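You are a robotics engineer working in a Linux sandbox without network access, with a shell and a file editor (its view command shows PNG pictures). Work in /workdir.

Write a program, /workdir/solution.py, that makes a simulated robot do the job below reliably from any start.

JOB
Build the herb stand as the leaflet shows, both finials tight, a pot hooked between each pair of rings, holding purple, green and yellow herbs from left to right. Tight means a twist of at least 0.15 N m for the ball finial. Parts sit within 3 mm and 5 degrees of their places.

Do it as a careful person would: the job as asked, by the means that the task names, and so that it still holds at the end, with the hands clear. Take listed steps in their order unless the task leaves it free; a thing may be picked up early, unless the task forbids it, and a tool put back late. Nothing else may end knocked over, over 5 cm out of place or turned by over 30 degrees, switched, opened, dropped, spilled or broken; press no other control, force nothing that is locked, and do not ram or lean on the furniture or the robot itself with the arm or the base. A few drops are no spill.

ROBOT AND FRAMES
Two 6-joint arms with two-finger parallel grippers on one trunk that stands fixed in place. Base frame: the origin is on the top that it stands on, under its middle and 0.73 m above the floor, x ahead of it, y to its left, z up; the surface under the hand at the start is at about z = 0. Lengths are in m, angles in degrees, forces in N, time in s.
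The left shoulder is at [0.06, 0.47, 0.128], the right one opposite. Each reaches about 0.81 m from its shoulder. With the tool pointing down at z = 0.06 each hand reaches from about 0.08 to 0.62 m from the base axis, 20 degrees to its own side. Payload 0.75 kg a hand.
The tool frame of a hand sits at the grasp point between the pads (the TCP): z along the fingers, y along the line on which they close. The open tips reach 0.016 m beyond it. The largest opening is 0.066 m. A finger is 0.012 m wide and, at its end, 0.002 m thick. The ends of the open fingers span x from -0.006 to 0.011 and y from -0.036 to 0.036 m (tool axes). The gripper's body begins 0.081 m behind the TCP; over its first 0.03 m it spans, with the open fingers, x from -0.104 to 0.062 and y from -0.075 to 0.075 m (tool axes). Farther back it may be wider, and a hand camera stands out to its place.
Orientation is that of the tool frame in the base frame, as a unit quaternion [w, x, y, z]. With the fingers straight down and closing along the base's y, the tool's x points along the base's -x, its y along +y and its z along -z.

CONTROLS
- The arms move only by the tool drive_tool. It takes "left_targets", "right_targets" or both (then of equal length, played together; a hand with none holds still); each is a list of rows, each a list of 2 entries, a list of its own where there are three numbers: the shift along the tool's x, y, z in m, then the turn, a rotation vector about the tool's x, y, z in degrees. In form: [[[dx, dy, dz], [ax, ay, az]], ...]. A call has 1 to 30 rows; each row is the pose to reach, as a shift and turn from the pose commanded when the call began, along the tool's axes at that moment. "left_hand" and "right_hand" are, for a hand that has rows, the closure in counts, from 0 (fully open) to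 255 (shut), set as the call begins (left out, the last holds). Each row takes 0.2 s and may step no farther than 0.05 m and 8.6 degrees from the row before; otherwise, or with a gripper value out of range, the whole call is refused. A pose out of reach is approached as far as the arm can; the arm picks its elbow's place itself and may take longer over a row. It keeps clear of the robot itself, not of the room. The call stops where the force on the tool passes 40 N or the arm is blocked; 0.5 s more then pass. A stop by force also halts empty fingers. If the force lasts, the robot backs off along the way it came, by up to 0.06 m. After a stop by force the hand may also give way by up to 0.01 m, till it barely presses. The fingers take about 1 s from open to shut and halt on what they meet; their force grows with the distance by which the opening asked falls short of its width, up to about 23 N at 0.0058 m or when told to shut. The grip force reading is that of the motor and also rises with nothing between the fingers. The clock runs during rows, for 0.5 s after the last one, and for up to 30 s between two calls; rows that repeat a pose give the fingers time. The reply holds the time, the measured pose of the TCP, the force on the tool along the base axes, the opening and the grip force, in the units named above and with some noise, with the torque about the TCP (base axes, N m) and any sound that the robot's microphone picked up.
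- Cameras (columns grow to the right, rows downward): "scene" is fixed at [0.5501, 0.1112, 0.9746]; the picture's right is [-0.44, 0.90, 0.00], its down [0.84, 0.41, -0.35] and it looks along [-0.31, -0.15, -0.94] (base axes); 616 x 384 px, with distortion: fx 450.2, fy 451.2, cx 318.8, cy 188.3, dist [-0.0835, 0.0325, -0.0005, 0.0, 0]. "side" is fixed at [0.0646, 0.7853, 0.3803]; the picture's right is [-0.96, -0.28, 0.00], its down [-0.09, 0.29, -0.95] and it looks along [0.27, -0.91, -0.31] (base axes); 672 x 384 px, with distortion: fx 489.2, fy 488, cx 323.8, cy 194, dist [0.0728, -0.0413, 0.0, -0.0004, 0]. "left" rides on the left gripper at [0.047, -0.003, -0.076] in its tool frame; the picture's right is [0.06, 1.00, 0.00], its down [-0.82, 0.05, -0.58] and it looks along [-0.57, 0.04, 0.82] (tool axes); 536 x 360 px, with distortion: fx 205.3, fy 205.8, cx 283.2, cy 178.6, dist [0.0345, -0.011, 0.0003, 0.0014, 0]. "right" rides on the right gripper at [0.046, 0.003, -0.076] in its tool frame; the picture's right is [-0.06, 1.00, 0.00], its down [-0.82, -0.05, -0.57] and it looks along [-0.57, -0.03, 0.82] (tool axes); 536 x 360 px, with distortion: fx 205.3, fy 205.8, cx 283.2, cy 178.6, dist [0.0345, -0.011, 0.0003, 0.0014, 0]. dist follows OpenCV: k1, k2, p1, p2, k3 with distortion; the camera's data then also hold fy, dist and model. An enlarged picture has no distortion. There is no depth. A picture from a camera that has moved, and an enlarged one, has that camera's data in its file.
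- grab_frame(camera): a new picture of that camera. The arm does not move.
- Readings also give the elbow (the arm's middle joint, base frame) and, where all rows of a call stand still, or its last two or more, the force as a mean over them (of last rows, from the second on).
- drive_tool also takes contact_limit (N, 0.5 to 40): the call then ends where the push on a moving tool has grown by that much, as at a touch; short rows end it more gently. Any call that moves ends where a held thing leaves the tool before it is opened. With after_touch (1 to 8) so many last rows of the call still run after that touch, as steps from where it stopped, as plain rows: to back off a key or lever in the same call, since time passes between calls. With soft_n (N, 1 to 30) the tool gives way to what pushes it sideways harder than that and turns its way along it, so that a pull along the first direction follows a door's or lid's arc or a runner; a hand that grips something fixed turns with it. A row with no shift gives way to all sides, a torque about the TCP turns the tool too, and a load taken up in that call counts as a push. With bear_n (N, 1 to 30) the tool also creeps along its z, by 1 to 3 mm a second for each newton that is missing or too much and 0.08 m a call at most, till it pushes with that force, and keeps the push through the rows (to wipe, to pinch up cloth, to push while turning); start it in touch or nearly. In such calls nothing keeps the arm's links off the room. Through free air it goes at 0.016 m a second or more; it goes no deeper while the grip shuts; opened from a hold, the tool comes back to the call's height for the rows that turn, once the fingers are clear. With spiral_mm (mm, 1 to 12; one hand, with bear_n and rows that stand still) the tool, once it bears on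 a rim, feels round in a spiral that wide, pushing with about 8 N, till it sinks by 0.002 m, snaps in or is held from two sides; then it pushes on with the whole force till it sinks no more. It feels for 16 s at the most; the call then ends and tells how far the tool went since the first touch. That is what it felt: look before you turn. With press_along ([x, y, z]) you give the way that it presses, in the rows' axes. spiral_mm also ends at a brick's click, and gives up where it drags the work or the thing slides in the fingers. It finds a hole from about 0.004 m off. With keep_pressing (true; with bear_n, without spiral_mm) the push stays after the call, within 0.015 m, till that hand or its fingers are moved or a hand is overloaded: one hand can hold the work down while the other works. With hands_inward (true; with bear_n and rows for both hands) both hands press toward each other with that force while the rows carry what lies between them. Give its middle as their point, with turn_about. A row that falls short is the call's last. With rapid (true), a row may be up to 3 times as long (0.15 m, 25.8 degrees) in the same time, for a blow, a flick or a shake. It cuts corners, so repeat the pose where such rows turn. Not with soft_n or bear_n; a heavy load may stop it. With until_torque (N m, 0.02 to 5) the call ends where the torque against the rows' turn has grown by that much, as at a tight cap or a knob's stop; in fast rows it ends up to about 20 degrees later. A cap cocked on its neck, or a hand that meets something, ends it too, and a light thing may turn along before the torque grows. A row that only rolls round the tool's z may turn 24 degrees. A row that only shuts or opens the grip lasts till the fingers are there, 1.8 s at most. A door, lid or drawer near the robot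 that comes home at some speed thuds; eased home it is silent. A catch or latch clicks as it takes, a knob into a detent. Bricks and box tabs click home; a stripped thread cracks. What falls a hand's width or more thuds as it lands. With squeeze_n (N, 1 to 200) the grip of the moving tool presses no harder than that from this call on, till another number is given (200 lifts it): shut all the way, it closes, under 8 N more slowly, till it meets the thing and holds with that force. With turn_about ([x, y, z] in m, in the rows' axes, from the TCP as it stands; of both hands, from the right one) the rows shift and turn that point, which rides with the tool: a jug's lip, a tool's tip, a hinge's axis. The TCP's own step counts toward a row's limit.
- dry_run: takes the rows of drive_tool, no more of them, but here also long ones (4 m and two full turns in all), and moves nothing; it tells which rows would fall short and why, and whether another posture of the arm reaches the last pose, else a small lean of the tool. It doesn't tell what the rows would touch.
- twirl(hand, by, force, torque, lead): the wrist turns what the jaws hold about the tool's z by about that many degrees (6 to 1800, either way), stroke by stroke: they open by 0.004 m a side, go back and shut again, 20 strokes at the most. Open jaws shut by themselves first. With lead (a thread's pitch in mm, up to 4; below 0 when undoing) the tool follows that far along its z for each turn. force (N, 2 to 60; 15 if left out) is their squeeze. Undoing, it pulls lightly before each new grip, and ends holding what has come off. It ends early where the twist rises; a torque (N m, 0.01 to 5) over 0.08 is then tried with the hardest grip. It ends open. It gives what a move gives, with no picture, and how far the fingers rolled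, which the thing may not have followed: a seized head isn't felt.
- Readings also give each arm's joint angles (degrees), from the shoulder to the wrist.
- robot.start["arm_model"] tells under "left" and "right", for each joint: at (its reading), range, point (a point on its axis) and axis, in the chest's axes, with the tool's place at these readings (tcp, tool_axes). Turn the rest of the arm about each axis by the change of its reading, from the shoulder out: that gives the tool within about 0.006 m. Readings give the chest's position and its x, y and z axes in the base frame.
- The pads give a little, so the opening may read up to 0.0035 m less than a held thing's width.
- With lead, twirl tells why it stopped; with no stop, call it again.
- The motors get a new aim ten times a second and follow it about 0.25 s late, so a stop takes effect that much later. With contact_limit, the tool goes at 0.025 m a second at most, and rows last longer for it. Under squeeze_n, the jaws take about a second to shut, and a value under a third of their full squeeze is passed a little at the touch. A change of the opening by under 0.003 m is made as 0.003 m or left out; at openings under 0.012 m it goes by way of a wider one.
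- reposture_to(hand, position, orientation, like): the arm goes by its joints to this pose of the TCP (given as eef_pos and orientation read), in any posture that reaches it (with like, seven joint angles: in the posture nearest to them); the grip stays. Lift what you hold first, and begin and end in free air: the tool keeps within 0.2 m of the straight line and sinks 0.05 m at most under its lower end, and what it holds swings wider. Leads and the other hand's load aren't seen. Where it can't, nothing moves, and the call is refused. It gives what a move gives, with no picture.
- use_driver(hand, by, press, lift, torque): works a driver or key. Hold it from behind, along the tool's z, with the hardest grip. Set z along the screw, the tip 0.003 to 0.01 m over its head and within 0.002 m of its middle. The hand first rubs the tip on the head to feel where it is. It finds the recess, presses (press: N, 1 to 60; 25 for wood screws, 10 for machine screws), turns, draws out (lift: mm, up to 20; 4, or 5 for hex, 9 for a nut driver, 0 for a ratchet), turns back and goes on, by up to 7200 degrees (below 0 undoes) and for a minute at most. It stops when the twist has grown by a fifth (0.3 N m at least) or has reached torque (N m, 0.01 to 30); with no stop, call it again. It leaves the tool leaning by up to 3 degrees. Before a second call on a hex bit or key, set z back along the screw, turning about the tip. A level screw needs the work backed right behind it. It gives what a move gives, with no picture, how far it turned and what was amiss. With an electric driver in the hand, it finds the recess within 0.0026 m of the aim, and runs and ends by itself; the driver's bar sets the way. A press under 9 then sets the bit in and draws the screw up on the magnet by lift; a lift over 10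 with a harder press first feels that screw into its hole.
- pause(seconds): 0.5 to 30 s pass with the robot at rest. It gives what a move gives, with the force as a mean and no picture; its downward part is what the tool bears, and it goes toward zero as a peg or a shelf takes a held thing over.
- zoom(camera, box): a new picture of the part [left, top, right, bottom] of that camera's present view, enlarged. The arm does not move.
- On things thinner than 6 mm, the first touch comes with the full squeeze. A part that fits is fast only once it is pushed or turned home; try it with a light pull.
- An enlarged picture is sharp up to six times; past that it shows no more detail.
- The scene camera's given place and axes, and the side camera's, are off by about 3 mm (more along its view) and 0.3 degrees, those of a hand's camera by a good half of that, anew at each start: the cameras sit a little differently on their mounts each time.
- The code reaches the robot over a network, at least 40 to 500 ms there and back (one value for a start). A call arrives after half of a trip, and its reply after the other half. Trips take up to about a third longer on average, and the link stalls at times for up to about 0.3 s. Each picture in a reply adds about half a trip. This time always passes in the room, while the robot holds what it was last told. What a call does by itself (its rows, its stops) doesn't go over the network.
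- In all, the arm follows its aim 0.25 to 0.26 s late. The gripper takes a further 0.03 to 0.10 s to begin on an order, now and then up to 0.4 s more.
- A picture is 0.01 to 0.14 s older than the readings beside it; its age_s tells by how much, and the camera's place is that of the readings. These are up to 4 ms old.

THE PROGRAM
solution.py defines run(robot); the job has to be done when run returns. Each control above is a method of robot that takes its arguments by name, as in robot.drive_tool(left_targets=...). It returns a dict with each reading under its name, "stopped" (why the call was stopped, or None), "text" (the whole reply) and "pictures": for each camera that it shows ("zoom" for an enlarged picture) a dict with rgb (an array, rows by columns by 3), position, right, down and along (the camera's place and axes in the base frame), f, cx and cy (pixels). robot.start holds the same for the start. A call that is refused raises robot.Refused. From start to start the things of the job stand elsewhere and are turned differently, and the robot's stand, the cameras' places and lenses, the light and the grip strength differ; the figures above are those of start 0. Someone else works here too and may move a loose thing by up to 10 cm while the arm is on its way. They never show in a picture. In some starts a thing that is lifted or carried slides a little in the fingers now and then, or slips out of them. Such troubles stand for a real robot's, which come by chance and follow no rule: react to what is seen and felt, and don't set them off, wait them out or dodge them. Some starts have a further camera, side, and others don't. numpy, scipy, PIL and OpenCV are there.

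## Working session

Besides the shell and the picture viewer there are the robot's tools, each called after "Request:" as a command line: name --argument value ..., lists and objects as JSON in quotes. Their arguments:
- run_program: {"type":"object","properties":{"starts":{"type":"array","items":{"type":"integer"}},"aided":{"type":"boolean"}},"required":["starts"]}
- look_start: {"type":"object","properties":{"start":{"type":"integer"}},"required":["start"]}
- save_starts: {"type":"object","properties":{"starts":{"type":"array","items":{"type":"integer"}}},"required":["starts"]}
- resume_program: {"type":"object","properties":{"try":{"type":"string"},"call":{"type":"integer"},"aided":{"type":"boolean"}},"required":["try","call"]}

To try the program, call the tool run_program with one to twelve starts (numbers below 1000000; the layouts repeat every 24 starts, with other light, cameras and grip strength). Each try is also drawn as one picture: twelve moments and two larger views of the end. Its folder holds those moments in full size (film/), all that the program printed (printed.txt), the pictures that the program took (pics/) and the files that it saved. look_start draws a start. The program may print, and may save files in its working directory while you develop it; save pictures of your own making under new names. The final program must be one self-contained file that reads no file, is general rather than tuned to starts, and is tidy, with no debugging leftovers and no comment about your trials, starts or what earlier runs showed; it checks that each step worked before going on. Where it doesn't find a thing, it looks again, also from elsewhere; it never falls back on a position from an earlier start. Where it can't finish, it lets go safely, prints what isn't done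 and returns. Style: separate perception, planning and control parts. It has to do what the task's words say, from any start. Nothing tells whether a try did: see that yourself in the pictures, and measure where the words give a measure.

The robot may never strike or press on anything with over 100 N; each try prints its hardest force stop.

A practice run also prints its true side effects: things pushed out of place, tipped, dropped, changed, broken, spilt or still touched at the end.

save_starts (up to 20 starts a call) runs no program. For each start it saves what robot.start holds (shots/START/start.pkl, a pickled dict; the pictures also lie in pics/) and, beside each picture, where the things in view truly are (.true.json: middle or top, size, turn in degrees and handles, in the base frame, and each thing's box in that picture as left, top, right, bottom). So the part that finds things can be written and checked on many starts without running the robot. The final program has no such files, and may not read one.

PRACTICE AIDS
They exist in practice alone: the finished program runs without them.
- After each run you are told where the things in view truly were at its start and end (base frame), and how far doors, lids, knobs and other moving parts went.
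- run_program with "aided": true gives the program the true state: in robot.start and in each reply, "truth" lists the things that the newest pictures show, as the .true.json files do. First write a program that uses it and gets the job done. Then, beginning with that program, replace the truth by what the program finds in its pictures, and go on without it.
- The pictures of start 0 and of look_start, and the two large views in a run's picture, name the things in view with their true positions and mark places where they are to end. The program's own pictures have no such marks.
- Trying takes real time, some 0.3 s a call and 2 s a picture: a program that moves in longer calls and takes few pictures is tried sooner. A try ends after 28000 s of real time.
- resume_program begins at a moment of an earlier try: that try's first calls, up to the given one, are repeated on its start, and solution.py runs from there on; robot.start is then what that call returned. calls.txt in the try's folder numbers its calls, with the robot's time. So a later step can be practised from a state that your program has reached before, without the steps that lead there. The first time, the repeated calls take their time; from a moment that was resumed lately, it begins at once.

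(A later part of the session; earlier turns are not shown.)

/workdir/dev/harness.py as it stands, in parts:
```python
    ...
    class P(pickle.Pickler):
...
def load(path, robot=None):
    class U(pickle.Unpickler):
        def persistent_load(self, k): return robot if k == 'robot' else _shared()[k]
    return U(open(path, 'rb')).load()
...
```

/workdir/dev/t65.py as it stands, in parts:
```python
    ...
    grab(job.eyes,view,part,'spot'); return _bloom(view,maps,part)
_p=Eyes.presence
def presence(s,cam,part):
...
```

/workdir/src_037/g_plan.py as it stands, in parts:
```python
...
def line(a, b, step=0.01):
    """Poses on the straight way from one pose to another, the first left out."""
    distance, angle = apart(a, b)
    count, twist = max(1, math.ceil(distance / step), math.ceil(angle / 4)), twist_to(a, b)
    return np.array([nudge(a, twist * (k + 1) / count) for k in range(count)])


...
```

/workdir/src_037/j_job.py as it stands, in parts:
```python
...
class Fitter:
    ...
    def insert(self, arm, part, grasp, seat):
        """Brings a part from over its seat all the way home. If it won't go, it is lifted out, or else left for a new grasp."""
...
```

View /workdir/v/m.png

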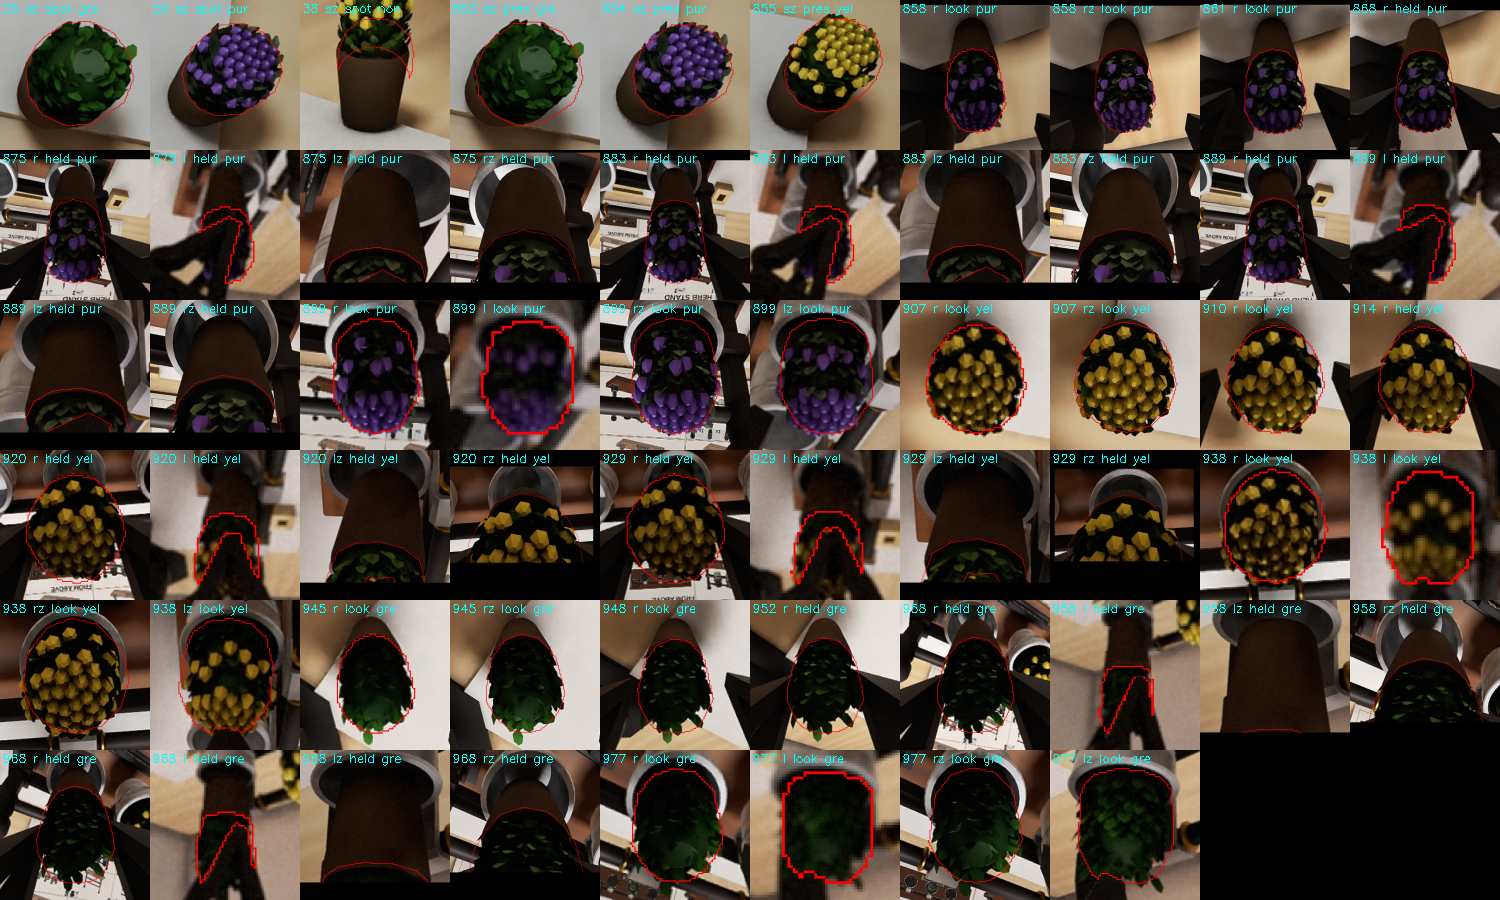

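```bash
cd /workdir && for r in 037_start168 037_start170 037_start171 037_start172 037_start173 037_start175 037_start177 037_start178 037_start179 037_start158 037_start18; do echo "##### $r"; grep -av "^   \|^===\|^ROUTE" runs/$r/dev.txt | cut -c1-150 | head -24; grep -a "TIGHT" runs/$r/dev.txt | cut -c1-22 | tr '\n' ' '; echo; done
```

```text
##### 037_start168
anchor off [-11.17   3.84   0.  ] 0.04138299723593154 leaflet [-0.38 -0.51]
UNDONE ()
calls 1008 t 1700.3 real 2498 {'drive_tool': 1528, 'grab_frame': 262, 'zoom': 391}
   TIGHT 0.39573878137    TIGHT 0.43068717274 
##### 037_start170
anchor off [-2.92 -6.95  0.  ] 0.05627184953269255 leaflet [-0.37  1.52]
UNDONE ()
calls 1043 t 1438.8 real 2332 {'drive_tool': 1493, 'grab_frame': 209, 'zoom': 314}
   TIGHT 0.38481034972    TIGHT 0.39380694793 
##### 037_start171
anchor off [ -2.7 -12.7   0. ] 0.3144471826542526 leaflet [0.18 2.01]
UNDONE ()
calls 1036 t 1723.0 real 2757 {'drive_tool': 1577, 'grab_frame': 267, 'zoom': 475}
   TIGHT 0.42419090169    TIGHT 0.38448574454 
##### 037_start172
anchor off [ 1.58 -4.69 -0.  ] -0.00597537284079865 leaflet [0.15 0.2 ]
square rail: the square rail has left the left hand
SEARCH [328] {'square rail': 1}
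square rail: the right arm has no clear way
square rail: the right arm has no clear way
IN HAND square rail True d13.8/1.8 E(0.1 0.0 -0.1 t2/178)
pot: the pot is not where it was
SEARCH [955] {'pot': 1}
UNDONE ()
calls 1214 t 1705.9 real 2875 {'drive_tool': 1799, 'grab_frame': 214, 'zoom': 394}
   TIGHT 0.33602757338    TIGHT 0.32462804152 
##### 037_start173
anchor off [ 9.17 -1.04  0.  ] -0.021057509106106435 leaflet [2.41 0.63]
IN HAND pot True d8.2/33.1 E(0.3 -0.3 -0.0 t9/10)
pot: the pot lies otherwise in the left hand than planned
green herb: the right arm was stopped: out of reach
UNDONE ()
calls 1047 t 1404.9 real 2325 {'drive_tool': 1369, 'grab_frame': 199, 'zoom': 350}
   TIGHT 0.41513864495    TIGHT 0.41966588966 
##### 037_start175
anchor off [ 4.67  3.53 -0.  ] -0.0975025715312782 leaflet [ 0.83 -1.13]
IN HAND round rail True d25.2/0.4 E(0.3 -0.7 -1.4 t12/11)
round rail: the round rail has left the left hand
SEARCH [355] {'round rail': 1}
pot: the left arm can't reach that far
UNDONE ()
calls 1025 t 1419.2 real 2341 {'drive_tool': 1392, 'grab_frame': 181, 'zoom': 324}
   TIGHT 0.38013966791    TIGHT 0.41072926169 
##### 037_start177
anchor off [-0.08 -4.16  0.  ] -0.12564532146038193 leaflet [ 0.7 -1.1]
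pot: the pot is not where it was
SEARCH [929] {'pot': 1}
purple herb: the right arm can't reach that far
UNDONE ()
calls 1143 t 1822.9 real 2853 {'drive_tool': 1568, 'grab_frame': 263, 'zoom': 541}
   TIGHT 0.39981097317    TIGHT 0.39508949523 
##### 037_start178
anchor off [ 5.02  7.   -0.  ] 0.1874787245555317 leaflet [2.02 0.61]
UNDONE ()
calls 990 t 1450.3 real 2267 {'drive_tool': 1331, 'grab_frame': 199, 'zoom': 376}
   TIGHT 0.39040241674    TIGHT 0.41482893914 
##### 037_start179
anchor off [ 7.12 -4.02  0.  ] -0.16105296251697832 leaflet [ 2.47 -1.12]
UNDONE ()
calls 1039 t 1642.2 real 2519 {'drive_tool': 1498, 'grab_frame': 228, 'zoom': 385}
   TIGHT 0.41332510470    TIGHT 0.37016176242 
##### 037_start158
anchor off [-2.93 -2.22  0.  ] 0.20268230920012056 leaflet [0.45 1.39]
UNDONE ()
calls 1231 t 1778.1 real 2773 {'drive_tool': 1677, 'grab_frame': 256, 'zoom': 440}
   TIGHT 0.41064333441    TIGHT 0.39929643278 
##### 037_start18
anchor off [2.32 2.17 0.  ] 0.1194663103125972 leaflet [1.76 0.12]
finial: the finial is not where it was
SEARCH [454] {'finial': 1}
green herb: the green herb did not stay where it was put
SEARCH [919] {'herb': 1}
UNDONE ()
calls 1030 t 1455.8 real 2344 {'drive_tool': 1448, 'grab_frame': 217, 'zoom': 327}
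   TIGHT 0.43007099825    TIGHT 0.41029808404 
```

```bash
cd /workdir && sed -n 60,135p src/g_plan.py; cat src/d_world.py | sed -n 1,120p
```

```text
    """A pose for a part, with the shifts from it by which the part comes in or goes out.

    With less to spare, holds nearer to the joints' limits and to other things will do there.
    The tilt limits how far the tool is from pointing down, the slope how far its closing line is from level.
    """

    def __init__(self, at, way=(Z * 0.03,), spare=1.0, tilt=78, slope=27):
        self.at, self.way, self.spare, self.tilt, self.slope = at, list(way), spare, tilt, slope


class Seat:
    """Where a part belongs: a pose in the axes of another thing.

    Its gates are the heights over that pose at which the part passes an opening, each with the
    aim that this takes (both in mm). Its mates are the parts that have those openings. A part
    is through a gate when it has sunk past it by the entry depth.
    """

    entry, tilt = 0.003, 78

    def __init__(self, name, kind, base, at, gates, mates=(), colour=None):
        self.name, self.kind, self.base, self.local = name, kind, base, pose(np.array(at) * MM)
        self.gates, self.mates, self.colour = np.array(gates) * MM, list(mates), colour
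        self.top = self.gates[0, 0] + 0.014
        self.part, self.spin = None, np.eye(4)

    def where(self):
        return self.base.world @ self.local

    def shift(self, height):
        """From the seat to where the part is at a height on its way in."""
        return Z * height

    def above(self, height):
        return shifted(self.where() @ self.spin, self.shift(height))

    def height(self, part):
        """How far each of a part's key points is over its place."""
        return (apply(part.world, part.kind.keys) - apply(self.above(0), part.kind.keys))[:, 2]

    def holds(self, part):
        """Whether a part sits in its place. It can't truly be too low, and a herb's ragged outline allows only a rough measure."""
        off = part.middle - apply(self.above(0), part.shape.middle)
        distance = np.linalg.norm(off * [1, 1, 1 if off[2] > 0 else 0.4])
        angle = angle_between(part.world[:3, 2], self.where()[:3, 2]) if part.kind.round else apart(part.world, self.above(0))[1]
        return max(distance / 0.003, angle / 5) < (3 if part.kind is HERBS else 1)

    def takes(self, part):
        return part.kind is self.kind and part.colour == self.colour

    def near(self, part):
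        return self.takes(part) and np.linalg.norm((part.world - self.where())[:2, 3]) < 0.02 and self.height(part).min() > -0.015

    def way(self, height=0.0):
        """The shifts by which a part comes out from a height."""
        height = max(min(height, self.top - 0.03), 0)
        return [self.shift(h) - self.shift(height) for h in (self.top, (self.top + height) / 2)]

    def place(self, spare=1.0):
        return Place(self.where(), self.way(), spare, self.tilt)


class RailSeat(Seat):
    """A rail's place: across the tops of the posts."""

    def where(self):
        a, b = (apply(post.world, Z * (SHOULDER + 10) * MM) * [1, 1, 0] for post in self.mates)
        return pose((a + b) / 2, turn(Z, heading(a - b) - 90)) @ self.local


class StudSeat(Seat):
    """A finial's place: upright under the top of a post's stud."""

    entry, tilt = 0.0015, 5

    def where(self):

class Node:
    """A pose to be estimated: a hand, a camera or a thing, perhaps riding on another."""

    margin = 0.0

    def __init__(self, local, cov=None, parent=None, shape=None):
        self.local, self.cov, self.parent, self.shape = local.copy(), cov, parent, shape

    @property
    def world(self):
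        return self.local if self.parent is None else self.parent.world @ self.local

    def put(self, world):
        self.local = world if self.parent is None else inverse(self.parent.world) @ world

    def chain(self):
        return [self] + (self.parent.chain() if self.parent else [])

    def doubt(self, frame, shift_mm, turn_deg):
        """Sets the uncertainty, given along and about the axes of some frame in the world."""
        t = inverse(self.world) @ frame
        carry = np.block([[t[:3, :3], np.cross(t[:3, 3], t[:3, :3].T).T], [np.zeros((3, 3)), t[:3, :3]]])
        self.cov = carry @ spread(shift_mm, turn_deg) @ carry.T


class Part(Node):
    """A part of the kit. It rides on a hand while it is held, and on the foot once it is fitted."""

    def __init__(self, kind, local):
        super().__init__(local, shape=kind.shape)
        self.kind, self.tight, self.unseen = kind, False, False
        self.colour = self.bloom = self.grasp = self.spotter = None

    @property
    def name(self):
        return f"{self.colour} {self.kind.name}" if self.colour else self.kind.name

    @property
    def middle(self):
        return apply(self.world, self.shape.middle)

    @property
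    def upright(self):
        return self.world[2, 2] > 0.9

    def corners(self, margin=0.012):
        """The corners of a box round the part, in the world."""
        half = (self.shape.high - self.shape.low) / 2 + margin
        return apply(self.world, self.shape.middle + half * box(0, 0, 1, 1, -1, 1))

    def ride_on(self, parent):
        world, self.parent = self.world, parent
        self.put(world)

    def doubt_in_hand(self, scale=1.0):
        """Uncertainty of a held thing: it may have slid and turned between the pads."""
        loose = 0.7 if self.kind in (POSTS, PLATES, *RAILS) else 2.0
        pads = self.parent.world @ pose(self.grasp.point)
        self.doubt(pads, np.array([1.5, 0.5 * loose, 1.5]) * scale, np.array([loose, 3, loose]) * scale)
        if self.kind is ROUND_RAILS:
            self.cov[4, 4] += (3 * DEG * scale) ** 2
        if self.kind is POTS:
            self.cov[5, 5] += (2 * DEG * scale) ** 2
        if self.kind.round:
            self.cov[5] = self.cov[:, 5] = 0

    def slips(self):
        """Poses in the hand to which a held thing may have slid and swung, or for which it may have been mistaken."""
        pads, down = pose(self.grasp.point), -self.parent.world[2, :3] * [1, 0, 1]
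        for slide, swing in itertools.product(np.arange(0, 0.06, 0.01), leans(60, 20)):
            local = pads @ pose(rotation=turn(Y, swing)) @ shifted(inverse(self.grasp.tool @ pads), down * slide)
            if box_distance(apply(inverse(local), self.grasp.point), self.shape.low, self.shape.high) < 0.006:
                yield local
        yield from (self.local @ likeness for likeness in self.kind.likenesses)

    def doubt_on_floor(self, shift_mm, turn_deg, rocking=1.0):
        """Uncertainty of a thing at rest: it may have slid and turned, but hardly risen or tipped, unless it leans already."""
        if self.kind is POSTS and self.upright and angle_between(self.world[:3, 2], Z) > 2.5:
            rocking *= 4
        self.doubt(pose(self.middle), (shift_mm, shift_mm, 0.3 * rocking), (0.3 * rocking, 0.3 * rocking, turn_deg))
        if self.kind is ROUND_RAILS:
            self.cov[4, 4] += (6 * DEG) ** 2
        if self.kind.round:
            self.cov[5] = self.cov[:, 5] = 0


def camera_pose(picture):
    u, _, vt = np.linalg.svd(np.column_stack([picture["right"], picture["down"], picture["along"]]))
    return pose(picture["position"], u @ vt)


def tool_pose(reply, hand):
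    w, x, y, z = reply[f"{hand}_orientation"]
    return pose(reply[f"{hand}_eef_pos"], Rotation.from_quat([x, y, z, w]).as_matrix())


class Limb:
    """Where an arm truly is. Its readings are corrected by errors that are learnt from its camera.

    The errors are an offset for each joint, a shift of the base, a shift of the tool, and a
    small rest that holds only near the posture in which it was seen.
    """

    PRIOR = np.concatenate([[1.2, 0.6, 0.6, 3.0, 1.8, 2.2], np.array([7, 7, 2, 1, 1, 1]) * MM,
                            np.full(3, 0.8 * MM), np.full(3, 0.16 * DEG)])

    def __init__(self, name, start):
        self.name = name
        self.kin = Kinematics(start["arm_model"][name], start["chest position"])
        self.error, self.cov = np.zeros(18), np.diag(self.PRIOR ** 2)
        self.read = tool_pose(start, name)
        self.given_mount = inverse(self.read) @ camera_pose(start["pictures"][name])
        self.mount_count = 1
        self.hand = Node(self.read, shape=PALM)
        self.camera = Node(self.given_mount, spread((1.1, 1.1, 2.5), 0.15), self.hand)
        self.fingers = {s: Node(np.eye(4), parent=self.hand, shape=FINGERS[s]) for s in BOTH}
        self.links = [Node(np.eye(4), shape=UPPER_ARM), Node(np.eye(4), shape=FOREARM)]
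        for body in self.bodies:
            body.margin = 0.025
```

```bash
cd /workdir && sleep 560; cat herbs/log.txt
```

```text
036_start156 68
036_start126 74
036_start157 67
036_start158 3
036_start159 57
036_start160 53
036_start164 69
036_start163 54
036_start167 58
036_start165 66
036_start17 62
036_start18 73
037_start158 69
037_start168 60
```

```bash
cd /workdir && cat > dev/t66.py <<'E'
import pickle,cv2,numpy as np,glob,sys
import matplotlib; matplotlib.use('Agg'); import matplotlib.pyplot as plt
D=[d for f in sorted(glob.glob('herbs/*.pkl')) for d in pickle.load(open(f,'rb'))]
def feat(d):
    m=(d['mine']==9).astype(np.uint8); full=(d['mine']>=0)
    dist=cv2.distanceTransform(np.pad(m,1),cv2.DIST_L2,3)[1:-1,1:-1]
    core=dist>0.35*dist.max()
    px=cv2.GaussianBlur(d['rgb'].astype(np.float32),(0,0),1)[::2,::2][core]
    return px
fig,ax=plt.subplots(2,3,figsize=(18,11))
for k,(title,sel) in enumerate([('spot',lambda d:d['why']=='spot'),('presence',lambda d:d['why']=='presence'),('look zoom',lambda d:d['why']=='look' and d['zoom'] and d['cam']!='scene'),('look whole',lambda d:d['why']=='look' and not d['zoom']),('held whole',lambda d:d['why']=='held' and not d['zoom'] and (d['mine']==9).sum()>600)]):
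    a=ax.flat[k]; a.set_title(title)
    for d in filter(sel,D):
        px=feat(d); w=np.ptp(px,axis=1)**2; c=(px*w[:,None]).sum(0)/w.sum()+2
        a.plot(np.log(c[0]/c[1]),np.log(c[2]/c[1]),'o' if d['up'] else 'x',color={'none':'k','yellow':'orange'}.get(d['label'],d['label']),ms=5)
    a.grid(); a.set_xlim(-1.2,1.2); a.set_ylim(-2.5,1.5)
plt.tight_layout(); plt.savefig('v/m.png',dpi=80)
E
rm -f v/m.png; python3 dev/t66.py
```

```text
Traceback (most recent call last):
  File "/workdir/dev/t66.py", line 2, in <module>
    import matplotlib; matplotlib.use('Agg'); import matplotlib.pyplot as plt
    ^^^^^^^^^^^^^^^^^
ModuleNotFoundError: No module named 'matplotlib'
```

View /workdir/v/m.png

```text
The path /workdir/v/m.png does not exist. Please provide a valid path.
```

```bash
cd /workdir && cat > dev/t66.py <<'E'
import pickle,cv2,numpy as np,glob,sys
D=[d for f in sorted(glob.glob('herbs/*.pkl')) for d in pickle.load(open(f,'rb'))]
def feat(d):
    m=(d['mine']==9).astype(np.uint8)
    dist=cv2.distanceTransform(np.pad(m,1),cv2.DIST_L2,3)[1:-1,1:-1]
    core=dist>0.35*dist.max()
    return cv2.GaussianBlur(d['rgb'].astype(np.float32),(0,0),1)[::2,::2][core]
COL={'none':(0,0,0),'yellow':(0,160,255),'green':(0,150,0),'purple':(200,0,150)}
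SELS=[('spot',lambda d:d['why']=='spot'),('presence',lambda d:d['why']=='presence'),('look zoom',lambda d:d['why']=='look' and d['zoom']),('look whole',lambda d:d['why']=='look' and not d['zoom']),('held whole',lambda d:d['why']=='held' and not d['zoom'] and (d['mine']==9).sum()>600),('all',lambda d:True)]
if __name__=='__main__':
  ims=[]
  for title,sel in SELS:
    im=np.full((480,480,3),255,np.uint8); P=lambda x,y:(int(240+x*200),int(180-y*120))
    for v in np.arange(-2.5,1.6,.5):
        cv2.line(im,P(-2,v),P(2,v),(200,)*3 if v else (90,)*3); cv2.line(im,P(v,-3),P(v,3),(200,)*3 if v else (90,)*3)
    cv2.putText(im,title,(4,16),0,.6,(0,0,0))
    for d in filter(sel,D):
        px=feat(d); w=np.ptp(px,axis=1)**2+1e-3; c=(px*w[:,None]).sum(0)/w.sum()+2
        p=P(np.log(c[0]/c[1]),np.log(c[2]/c[1]))
        cv2.circle(im,p,3,COL[d['label']],-1) if d['up'] else cv2.drawMarker(im,p,COL[d['label']],1,9,2)
    ims.append(im)
  cv2.imwrite('v/m.png',np.vstack([np.hstack(ims[:3]),np.hstack(ims[3:])]))
E
rm -f v/m.png; python3 dev/t66.py
```

```text
(no output)
```

View /workdir/v/m.png

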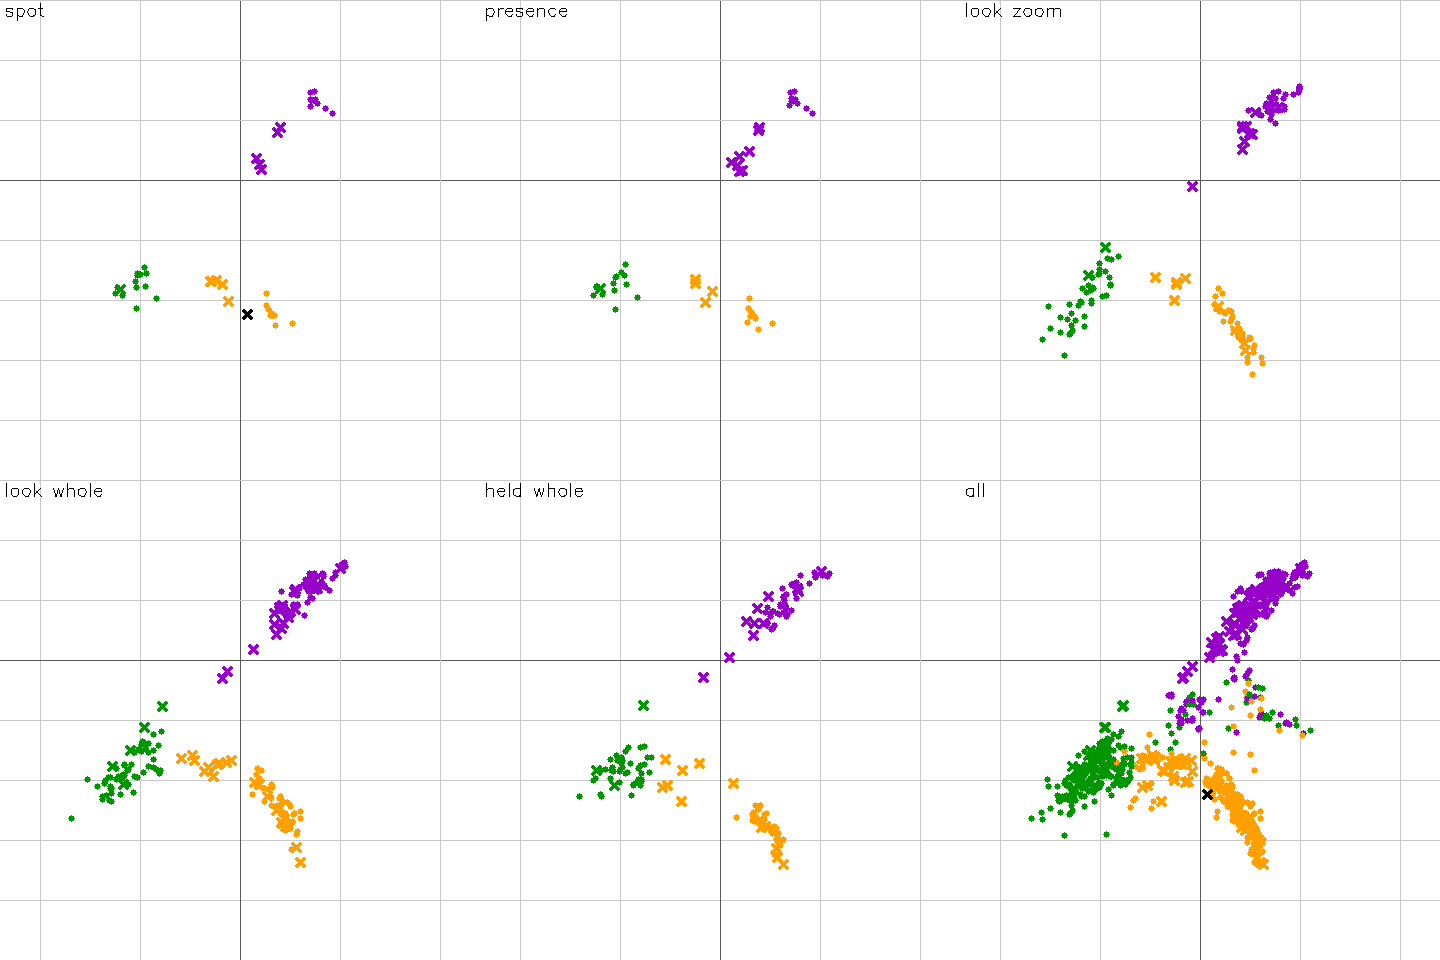

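```bash
cd /workdir && cat herbs/log.txt | wc -l; cat > dev/t67.py <<'E'
import sys; sys.path.insert(0,'dev')
from t66 import *
for P_ in (2,4,8):
  print('power',P_)
  for title,sel in SELS[:5]:
    R={}
    for d in filter(sel,D):
        px=feat(d); w=(np.ptp(px,axis=1)+1e-3)**P_; c=(px*w[:,None]).sum(0)/w.sum()+2
        x,y=np.log(c[0]/c[1]),np.log(c[2]/c[1])
        hsv=cv2.cvtColor(np.float32(c/255)[None,None],cv2.COLOR_RGB2HSV)[0,0]
        R.setdefault((d['label'],d['up']),[]).append(hsv[0])
    print('  ',title,{k[0][:3]+'^_'[not k[1]]:(len(v),int(min(v)),int(max(v))) for k,v in sorted(R.items())})
E
python3 dev/t67.py
```

```text
15
power 2
   spot {'gre_': (1, 105, 105), 'gre^': (15, 92, 106), 'non_': (1, 56, 56), 'pur_': (6, 264, 311), 'pur^': (11, 263, 287), 'yel_': (5, 65, 74), 'yel^': (11, 42, 49)}
   presence {'gre_': (1, 105, 105), 'gre^': (19, 92, 106), 'pur_': (8, 262, 317), 'pur^': (11, 263, 287), 'yel_': (5, 63, 72), 'yel^': (15, 42, 49)}
   look zoom {'gre_': (2, 106, 112), 'gre^': (44, 96, 108), 'pur_': (10, 102, 288), 'pur^': (41, 260, 285), 'yel_': (9, 44, 81), 'yel^': (42, 40, 53)}
   look whole {'gre_': (5, 101, 120), 'gre^': (58, 92, 110), 'pur_': (21, 95, 290), 'pur^': (52, 258, 291), 'yel_': (20, 41, 87), 'yel^': (55, 40, 54)}
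   held whole {'gre_': (3, 97, 120), 'gre^': (49, 89, 104), 'pur_': (11, 95, 328), 'pur^': (52, 267, 301), 'yel_': (12, 41, 85), 'yel^': (47, 40, 53)}
power 4
   spot {'gre_': (1, 104, 104), 'gre^': (15, 93, 105), 'non_': (1, 51, 51), 'pur_': (6, 266, 280), 'pur^': (11, 263, 287), 'yel_': (5, 56, 68), 'yel^': (11, 42, 49)}
   presence {'gre_': (1, 104, 104), 'gre^': (19, 92, 105), 'pur_': (8, 265, 283), 'pur^': (11, 263, 287), 'yel_': (5, 53, 64), 'yel^': (15, 42, 49)}
   look zoom {'gre_': (2, 106, 111), 'gre^': (44, 95, 107), 'pur_': (10, 265, 282), 'pur^': (41, 261, 279), 'yel_': (9, 44, 72), 'yel^': (42, 41, 52)}
   look whole {'gre_': (5, 101, 120), 'gre^': (58, 89, 110), 'pur_': (21, 101, 281), 'pur^': (52, 259, 279), 'yel_': (20, 42, 84), 'yel^': (55, 40, 51)}
   held whole {'gre_': (3, 98, 120), 'gre^': (49, 85, 105), 'pur_': (11, 123, 280), 'pur^': (52, 267, 283), 'yel_': (12, 41, 80), 'yel^': (47, 41, 47)}
power 8
   spot {'gre_': (1, 104, 104), 'gre^': (15, 93, 103), 'non_': (1, 50, 50), 'pur_': (6, 266, 276), 'pur^': (11, 264, 288), 'yel_': (5, 50, 61), 'yel^': (11, 43, 50)}
   presence {'gre_': (1, 104, 104), 'gre^': (19, 93, 103), 'pur_': (8, 266, 278), 'pur^': (11, 263, 288), 'yel_': (5, 49, 57), 'yel^': (15, 42, 50)}
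   look zoom {'gre_': (2, 105, 109), 'gre^': (44, 93, 107), 'pur_': (10, 266, 280), 'pur^': (41, 262, 278), 'yel_': (9, 44, 58), 'yel^': (42, 41, 51)}
   look whole {'gre_': (5, 102, 117), 'gre^': (58, 77, 109), 'pur_': (21, 265, 279), 'pur^': (52, 259, 278), 'yel_': (20, 42, 74), 'yel^': (55, 40, 51)}
   held whole {'gre_': (3, 98, 118), 'gre^': (49, 78, 106), 'pur_': (11, 265, 278), 'pur^': (52, 267, 280), 'yel_': (12, 41, 65), 'yel^': (47, 41, 48)}
```

```bash
cd /workdir && cat src/a_basics.py | sed -n 1,40p; sed -n 160,267p src/d_world.py; cat dev/sm2.sh; grep -n "colour\|bloom" dev/smoke*.py dev/sm*.py | head
```

```text
"""Builds the herb stand of the leaflet with two arms.

The shapes of all things are known. Their outlines are fitted to the pictures, which tells where
the parts are and also where the hands truly are. Each part is then planned into its seat, brought
there by eye, and looked at once more before the next one is taken.

Parts of this file, in order: rigid-body helpers, the shapes of the things, the model of the arms
and of the workplace, perception, planning, control, and the steps of the job.
"""
import collections
import contextlib
import itertools
import math

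import cv2
import numpy as np
from scipy.optimize import linprog
from scipy.spatial import ConvexHull
from scipy.spatial.transform import Rotation

# ======================================================================================
# Rigid-body helpers
# ======================================================================================

MM = 0.001
DEG = math.pi / 180
X, Y, Z = np.eye(3)
HANDS = ("left", "right")
SIDE = {"left": 1.0, "right": -1.0}
OTHER = {"left": "right", "right": "left"}
DOWN = np.diag([-1.0, 1.0, -1.0])


def unit(v):
    v = np.asarray(v, float)
    return v / np.maximum(np.linalg.norm(v, axis=-1, keepdims=True), 1e-12)


def turn(axis, degrees):
    return Rotation.from_rotvec(unit(axis) * degrees * DEG).as_matrix()
        return elbow + self.error[6:9], wrist + self.error[6:9]

    def _refresh(self):
        self.hand.local = self.true_pose(self.q)
        steps = np.diag(self.PRIOR * 1e-3)
        self.gain = np.array([twist_to(self.hand.local, self.true_pose(self.q, self.error + s)) / s.sum() for s in steps]).T
        self.hand.cov = self.gain @ self.cov @ self.gain.T + spread(0.15, 0.03)
        for s, finger in self.fingers.items():
            finger.local = pose(Y * s * self.gap / 2)
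        joints = [self.kin.shoulder + self.error[6:9], *self.elbow_and_wrist(self.q)]
        across = unit(np.cross(Z, joints[2] - joints[0]))
        for link, a, b in zip(self.links, joints, joints[1:]):
            link.local = pose(a, np.column_stack([np.cross(across, unit(b - a)), across, unit(b - a)]))

    def learn(self, seen, cov):
        """Takes in the hand's pose as fitted to a picture, with the covariance that is left."""
        self._refresh()
        weight = self.cov @ self.gain.T @ np.linalg.inv(self.hand.cov)
        self.error = self.error + weight @ twist_to(self.hand.local, seen)
        self.cov = self.cov - weight @ (self.hand.cov - cov) @ weight.T
        self.error[12:] += twist_to(self.true_pose(self.q), seen)
        self._refresh()


def cast(origin, rays, bodies):
    """Distance to, and tone of, the first thing that each ray meets."""
    best = np.full(len(rays), np.inf)
    tone = np.full(len(rays), PALE)
    for body in bodies:
        back = inverse(body.world)
        o, d = apply(back, origin), rays @ back[:3, :3].T
        shape = body.shape
        to = shape.centres - o
        along = d @ to.T
        near = (np.sum(to * to, 1) - along ** 2 < shape.radii ** 2) & (along > -shape.radii)
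        for k in np.flatnonzero(near.any(0)):
            which = np.flatnonzero(near[:, k])
            planes = shape.solids[k].planes
            slope = d[which] @ planes[:, :3].T
            slope[np.abs(slope) < 1e-12] = 1e-12
            t = -(planes[:, :3] @ o + planes[:, 3]) / slope
            enter = np.where(slope < 0, t, -np.inf).max(1)
            leave = np.where(slope > 0, t, np.inf).min(1)
            hit = (enter < leave) & (enter > 0) & (enter < best[which])
            best[which[hit]] = enter[hit]
            tone[which[hit]] = shape.solids[k].tone
    return best, tone


class World:
    """What is known to stand where. The work board, once found, anchors all other places."""

    def __init__(self, start):
        self.limbs = {hand: Limb(hand, start) for hand in HANDS}
        self.plinths, self.table = Node(np.eye(4), shape=PLINTHS), Node(pose(X * 0.3), shape=TABLE)
        self.bounds = Node(np.eye(4), parent=self.table, shape=BOUNDS)
        self.board = self.foot = self.leaflet = None
        self.parts = []

    def anchor(self, board, foot):
        self.board, self.foot, self.table.local = board, foot, pose(board.world[:3, 3])

    def at_hand(self, point):
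        """Whether a point is on the table, and not beyond the arms' reach."""
        at = apply(inverse(self.table.world), point)[:2]
        near = any(np.linalg.norm((point - limb.kin.shoulder)[:2]) < 0.72 for limb in self.limbs.values())
        return near and np.all(at > TABLE.low[:2]) and np.all(at < TABLE.high[:2])

    def things(self, but=()):
        """The table and all that is on it, or in a hand."""
        known = [self.table, self.plinths, self.board, self.foot, self.leaflet] + self.parts
        return [b for b in known if b is not None and b not in but]

    def bodies(self, but=()):
        return self.things(but) + [b for limb in self.limbs.values() for b in limb.bodies]

    def of_kind(self, kind):
        return [p for p in self.parts if p.kind is kind]

    def loose(self):
        return [p for p in self.parts if p.parent is None]

    def floor(self, point, kind):
        """The height of what a thing of this kind rests on at that place."""
        if self.board is None:
            return BOARD_TOP * MM
        for body, top in ((self.foot, FOOT_TOP), (self.board, BOARD_TOP)):
            x, y, _ = at = apply(inverse(body.world), point)
            slab = body.shape.solids[0]
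            if np.all(at[:2] > slab.low[:2] - 0.008) and np.all(at[:2] < slab.high[:2] + 0.008):
                on_bearers = kind in RAILS and -0.172 < x < -0.078 and abs(y) < 0.1
                return (BEARER_TOP - 1.5 if on_bearers else top) * MM
        return 0.0

    def lay(self, kind, placed, eye):
        """The pose in which a long thing lies on what is under it, and which looks from the eye much like a given one."""
        shape, middle = kind.shape, apply(placed, kind.shape.middle)
        along = unit(placed[:3, np.argmax(shape.high - shape.low)] * [1, 1, 0])
        points = np.concatenate([np.linspace(a, b, 2 + int(np.linalg.norm(b - a) / 0.002)) for a, b in apply(placed, shape.edge_ends)])
        sky, ground = middle + Z * 50, np.inf
        below = [self.table, self.board, self.foot] + [part for part in self.loose() if part.kind in RAILS]
        for side in (X, -X, Y, -Y):
            rays = unit(points + 0.003 * side - sky)
            ground = np.minimum(ground, np.maximum(sky[2] + cast(sky, rays, below)[0] * rays[:, 2], 0))
        levers = np.c_[np.ones(len(points)), (points - middle) @ along]
        lift, pitch = linprog([1, 0], -levers, points[:, 2] - ground, bounds=[(None, None), (-0.4, 0.4)]).x
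        lifted = middle + (eye - middle) * lift / (eye - middle)[2]
        return pose(lifted, turn(np.cross(along, Z), pitch / DEG)) @ pose(-middle) @ placed
#!/bin/bash
# sm2.sh cases... : smoke tests on two cores
a=(); b=(); i=0; for x in "$@"; do if (( i++ % 2 )); then b+=($x); else a+=($x); fi; done
cd /workdir; OMP_NUM_THREADS=1 python3 dev/smoke.py ${a[@]} > /tmp/s1.txt 2>&1 & OMP_NUM_THREADS=1 python3 dev/smoke.py ${b[@]} > /tmp/s2.txt 2>&1; wait; cat /tmp/s1.txt /tmp/s2.txt
dev/smoke.py:29:                p=Part(kind,pose(np.array(t['centre'])-R@kind.shape.middle,R)); p.colour=t['name'].split()[0] if kind is HERBS else None
dev/smoke.py:29:                p=Part(kind,pose(np.array(t['centre'])-R@kind.shape.middle,R)); p.colour=t['name'].split()[0] if kind is HERBS else None
```

```bash
cd /workdir && sed -n 1,100p src/e_fit.py; cat herbs/log.txt | wc -l
```

```text
# ======================================================================================
# Perception: pictures, and fitting the outlines of known shapes to them
# ======================================================================================

TONE_COLOURS = np.array([[32, 30, 30], [140, 82, 55], [185, 182, 180], [200, 165, 112], [140, 138, 140], [175, 125, 45],
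                         [190, 190, 192], [110, 110, 112], [70, 52, 40], [70, 75, 50], [190, 187, 185],
                         [150, 140, 135], [0, 0, 0]], float)
EDGE_NOISE = 0.7
ROUGHNESS = np.where(np.arange(UNKNOWN + 1) == LEAF, 2.0, 0.1) * MM


def contrast_tables():
    """For each tone against each other: the step in log colour, its direction, and whether it may go either way."""
    step = np.log(TONE_COLOURS[None] + 14) - np.log(TONE_COLOURS[:, None] + 14)
    size, way, either = np.linalg.norm(step, axis=2), unit(step), np.zeros(step.shape[:2], bool)
    for bright, other in itertools.product((STEEL, RIM), (WHITE, PINE, STEEL, HOLLOW, PAPER, PALE)):
        if (bright, other) != (RIM, HOLLOW):
            for pair in ((bright, other), (other, bright)):
                either[pair], size[pair], way[pair] = True, 0.6, unit([1, 1, 1])
    size[UNKNOWN] = size[:, UNKNOWN] = size[[BROWN, WHITE, PINE, BRASS], PALE] = size[STEEL, STEEL] = 0
    size[PAPER, [PALE, WHITE]] = 0
    size[np.ix_([BLACK, CLAY, LEAF], [BLACK, CLAY, LEAF])] = 0
    return size, way, either


CONTRAST, CONTRAST_WAY, EITHER_WAY = contrast_tables()


class View:
    """A picture together with the node of the camera that took it."""

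    def __init__(self, picture, camera):
        self.rgb = np.asarray(picture["rgb"], np.float32)
        self.camera = camera
        self.f = np.array([picture["f"], picture.get("fy", picture["f"])], float)
        self.centre = np.array([picture["cx"], picture["cy"]], float)
        self.dist = np.array(picture.get("dist", np.zeros(5)), float)
        self.size = np.array(self.rgb.shape[1::-1], float)
        self.smooth = cv2.GaussianBlur(self.rgb, (0, 0), 0.6)

    def project(self, points):
        """Pixels of points in the world, and their depths."""
        p = apply(inverse(self.camera.world), points)
        depth = p[..., 2]
        xy = np.clip(p[..., :2] / np.maximum(depth, 1e-4)[..., None], -1.9, 1.9)
        x, y = xy[..., 0], xy[..., 1]
        k1, k2, p1, p2, k3 = self.dist
        r2 = np.minimum(x * x + y * y, 3.2)
        gain = 1 + r2 * (k1 + r2 * (k2 + r2 * k3))
        bent = np.stack([x * gain + 2 * p1 * x * y + p2 * (r2 + 2 * x * x),
                         y * gain + p1 * (r2 + 2 * y * y) + 2 * p2 * x * y], -1)
        return bent * self.f + self.centre, depth

    def inside(self, pixels, margin=0.0):
        return np.all((pixels >= margin) & (pixels <= self.size - 1 - margin), axis=-1)

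    def ray(self, pixel):
        """The direction in the world in which a pixel looks."""
        k = np.array([[self.f[0], 0, self.centre[0]], [0, self.f[1], self.centre[1]], [0, 0, 1]])
        xy = cv2.undistortPoints(np.array(pixel, float).reshape(-1, 1, 2), k, self.dist)[:, 0]
        rays = unit(np.c_[xy, np.ones(len(xy))]) @ self.camera.world[:3, :3].T
        return rays.reshape(np.shape(pixel)[:-1] + (3,))

    def sample(self, pixels, image=None):
        grid = np.asarray(pixels, np.float32)
        flat = grid.reshape(-1, 2)
        flat = np.concatenate([flat, np.zeros((-len(flat) % 512, 2), np.float32)]).reshape(-1, 512, 2)
        image = self.smooth if image is None else image
        got = cv2.remap(image, flat, None, cv2.INTER_LINEAR, borderMode=cv2.BORDER_REPLICATE)
        return got.reshape((-1,) + image.shape[2:])[:grid.size // 2].reshape(grid.shape[:-1] + image.shape[2:])


class Outline:
    """Points on the outlines that a view should show, with the contrast expected at each."""

    def __init__(self, view, bodies, watched, spacing=4.0, most=260):
        self.view = view
        eye = view.camera.world[:3, 3]
        found = [self._silhouette(body, eye, spacing, most) for body in watched]
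        self.bodies = list(watched)
        self.owner = np.concatenate([np.full(len(f[0]), k) for k, f in enumerate(found)])
        self.points, self.outward, self.tone = (np.concatenate(a) for a in zip(*found))
        world, outward = self._world()
        reach = np.linalg.norm(world - eye, axis=1)
        step = outward * (reach * 1.5 / view.f[0])[:, None]
        n = len(world)
        rays = unit(np.concatenate([world - 0.25 * step, world + step, world + 2.2 * step]) - eye)
        depth, tone = cast(eye, rays, bodies)
        beyond = tone[n:2 * n]
        keep = (depth[:n] > reach - 0.006) & (tone[:n] == self.tone) & (depth[n:2 * n] > reach - 0.004)
        keep &= (beyond == tone[2 * n:]) & (CONTRAST[self.tone, beyond] > 0)
        self.beyond, self.slop = beyond, np.hypot(1, ROUGHNESS[self.tone] * view.f[0] / reach / EDGE_NOISE)
        self._select(keep)

    def _select(self, keep):
        for name in ("owner", "points", "outward", "tone", "beyond", "slop"):
            setattr(self, name, getattr(self, name)[keep])

    def _silhouette(self, body, eye, spacing, most):
        shape, world = body.shape, body.world
16
```

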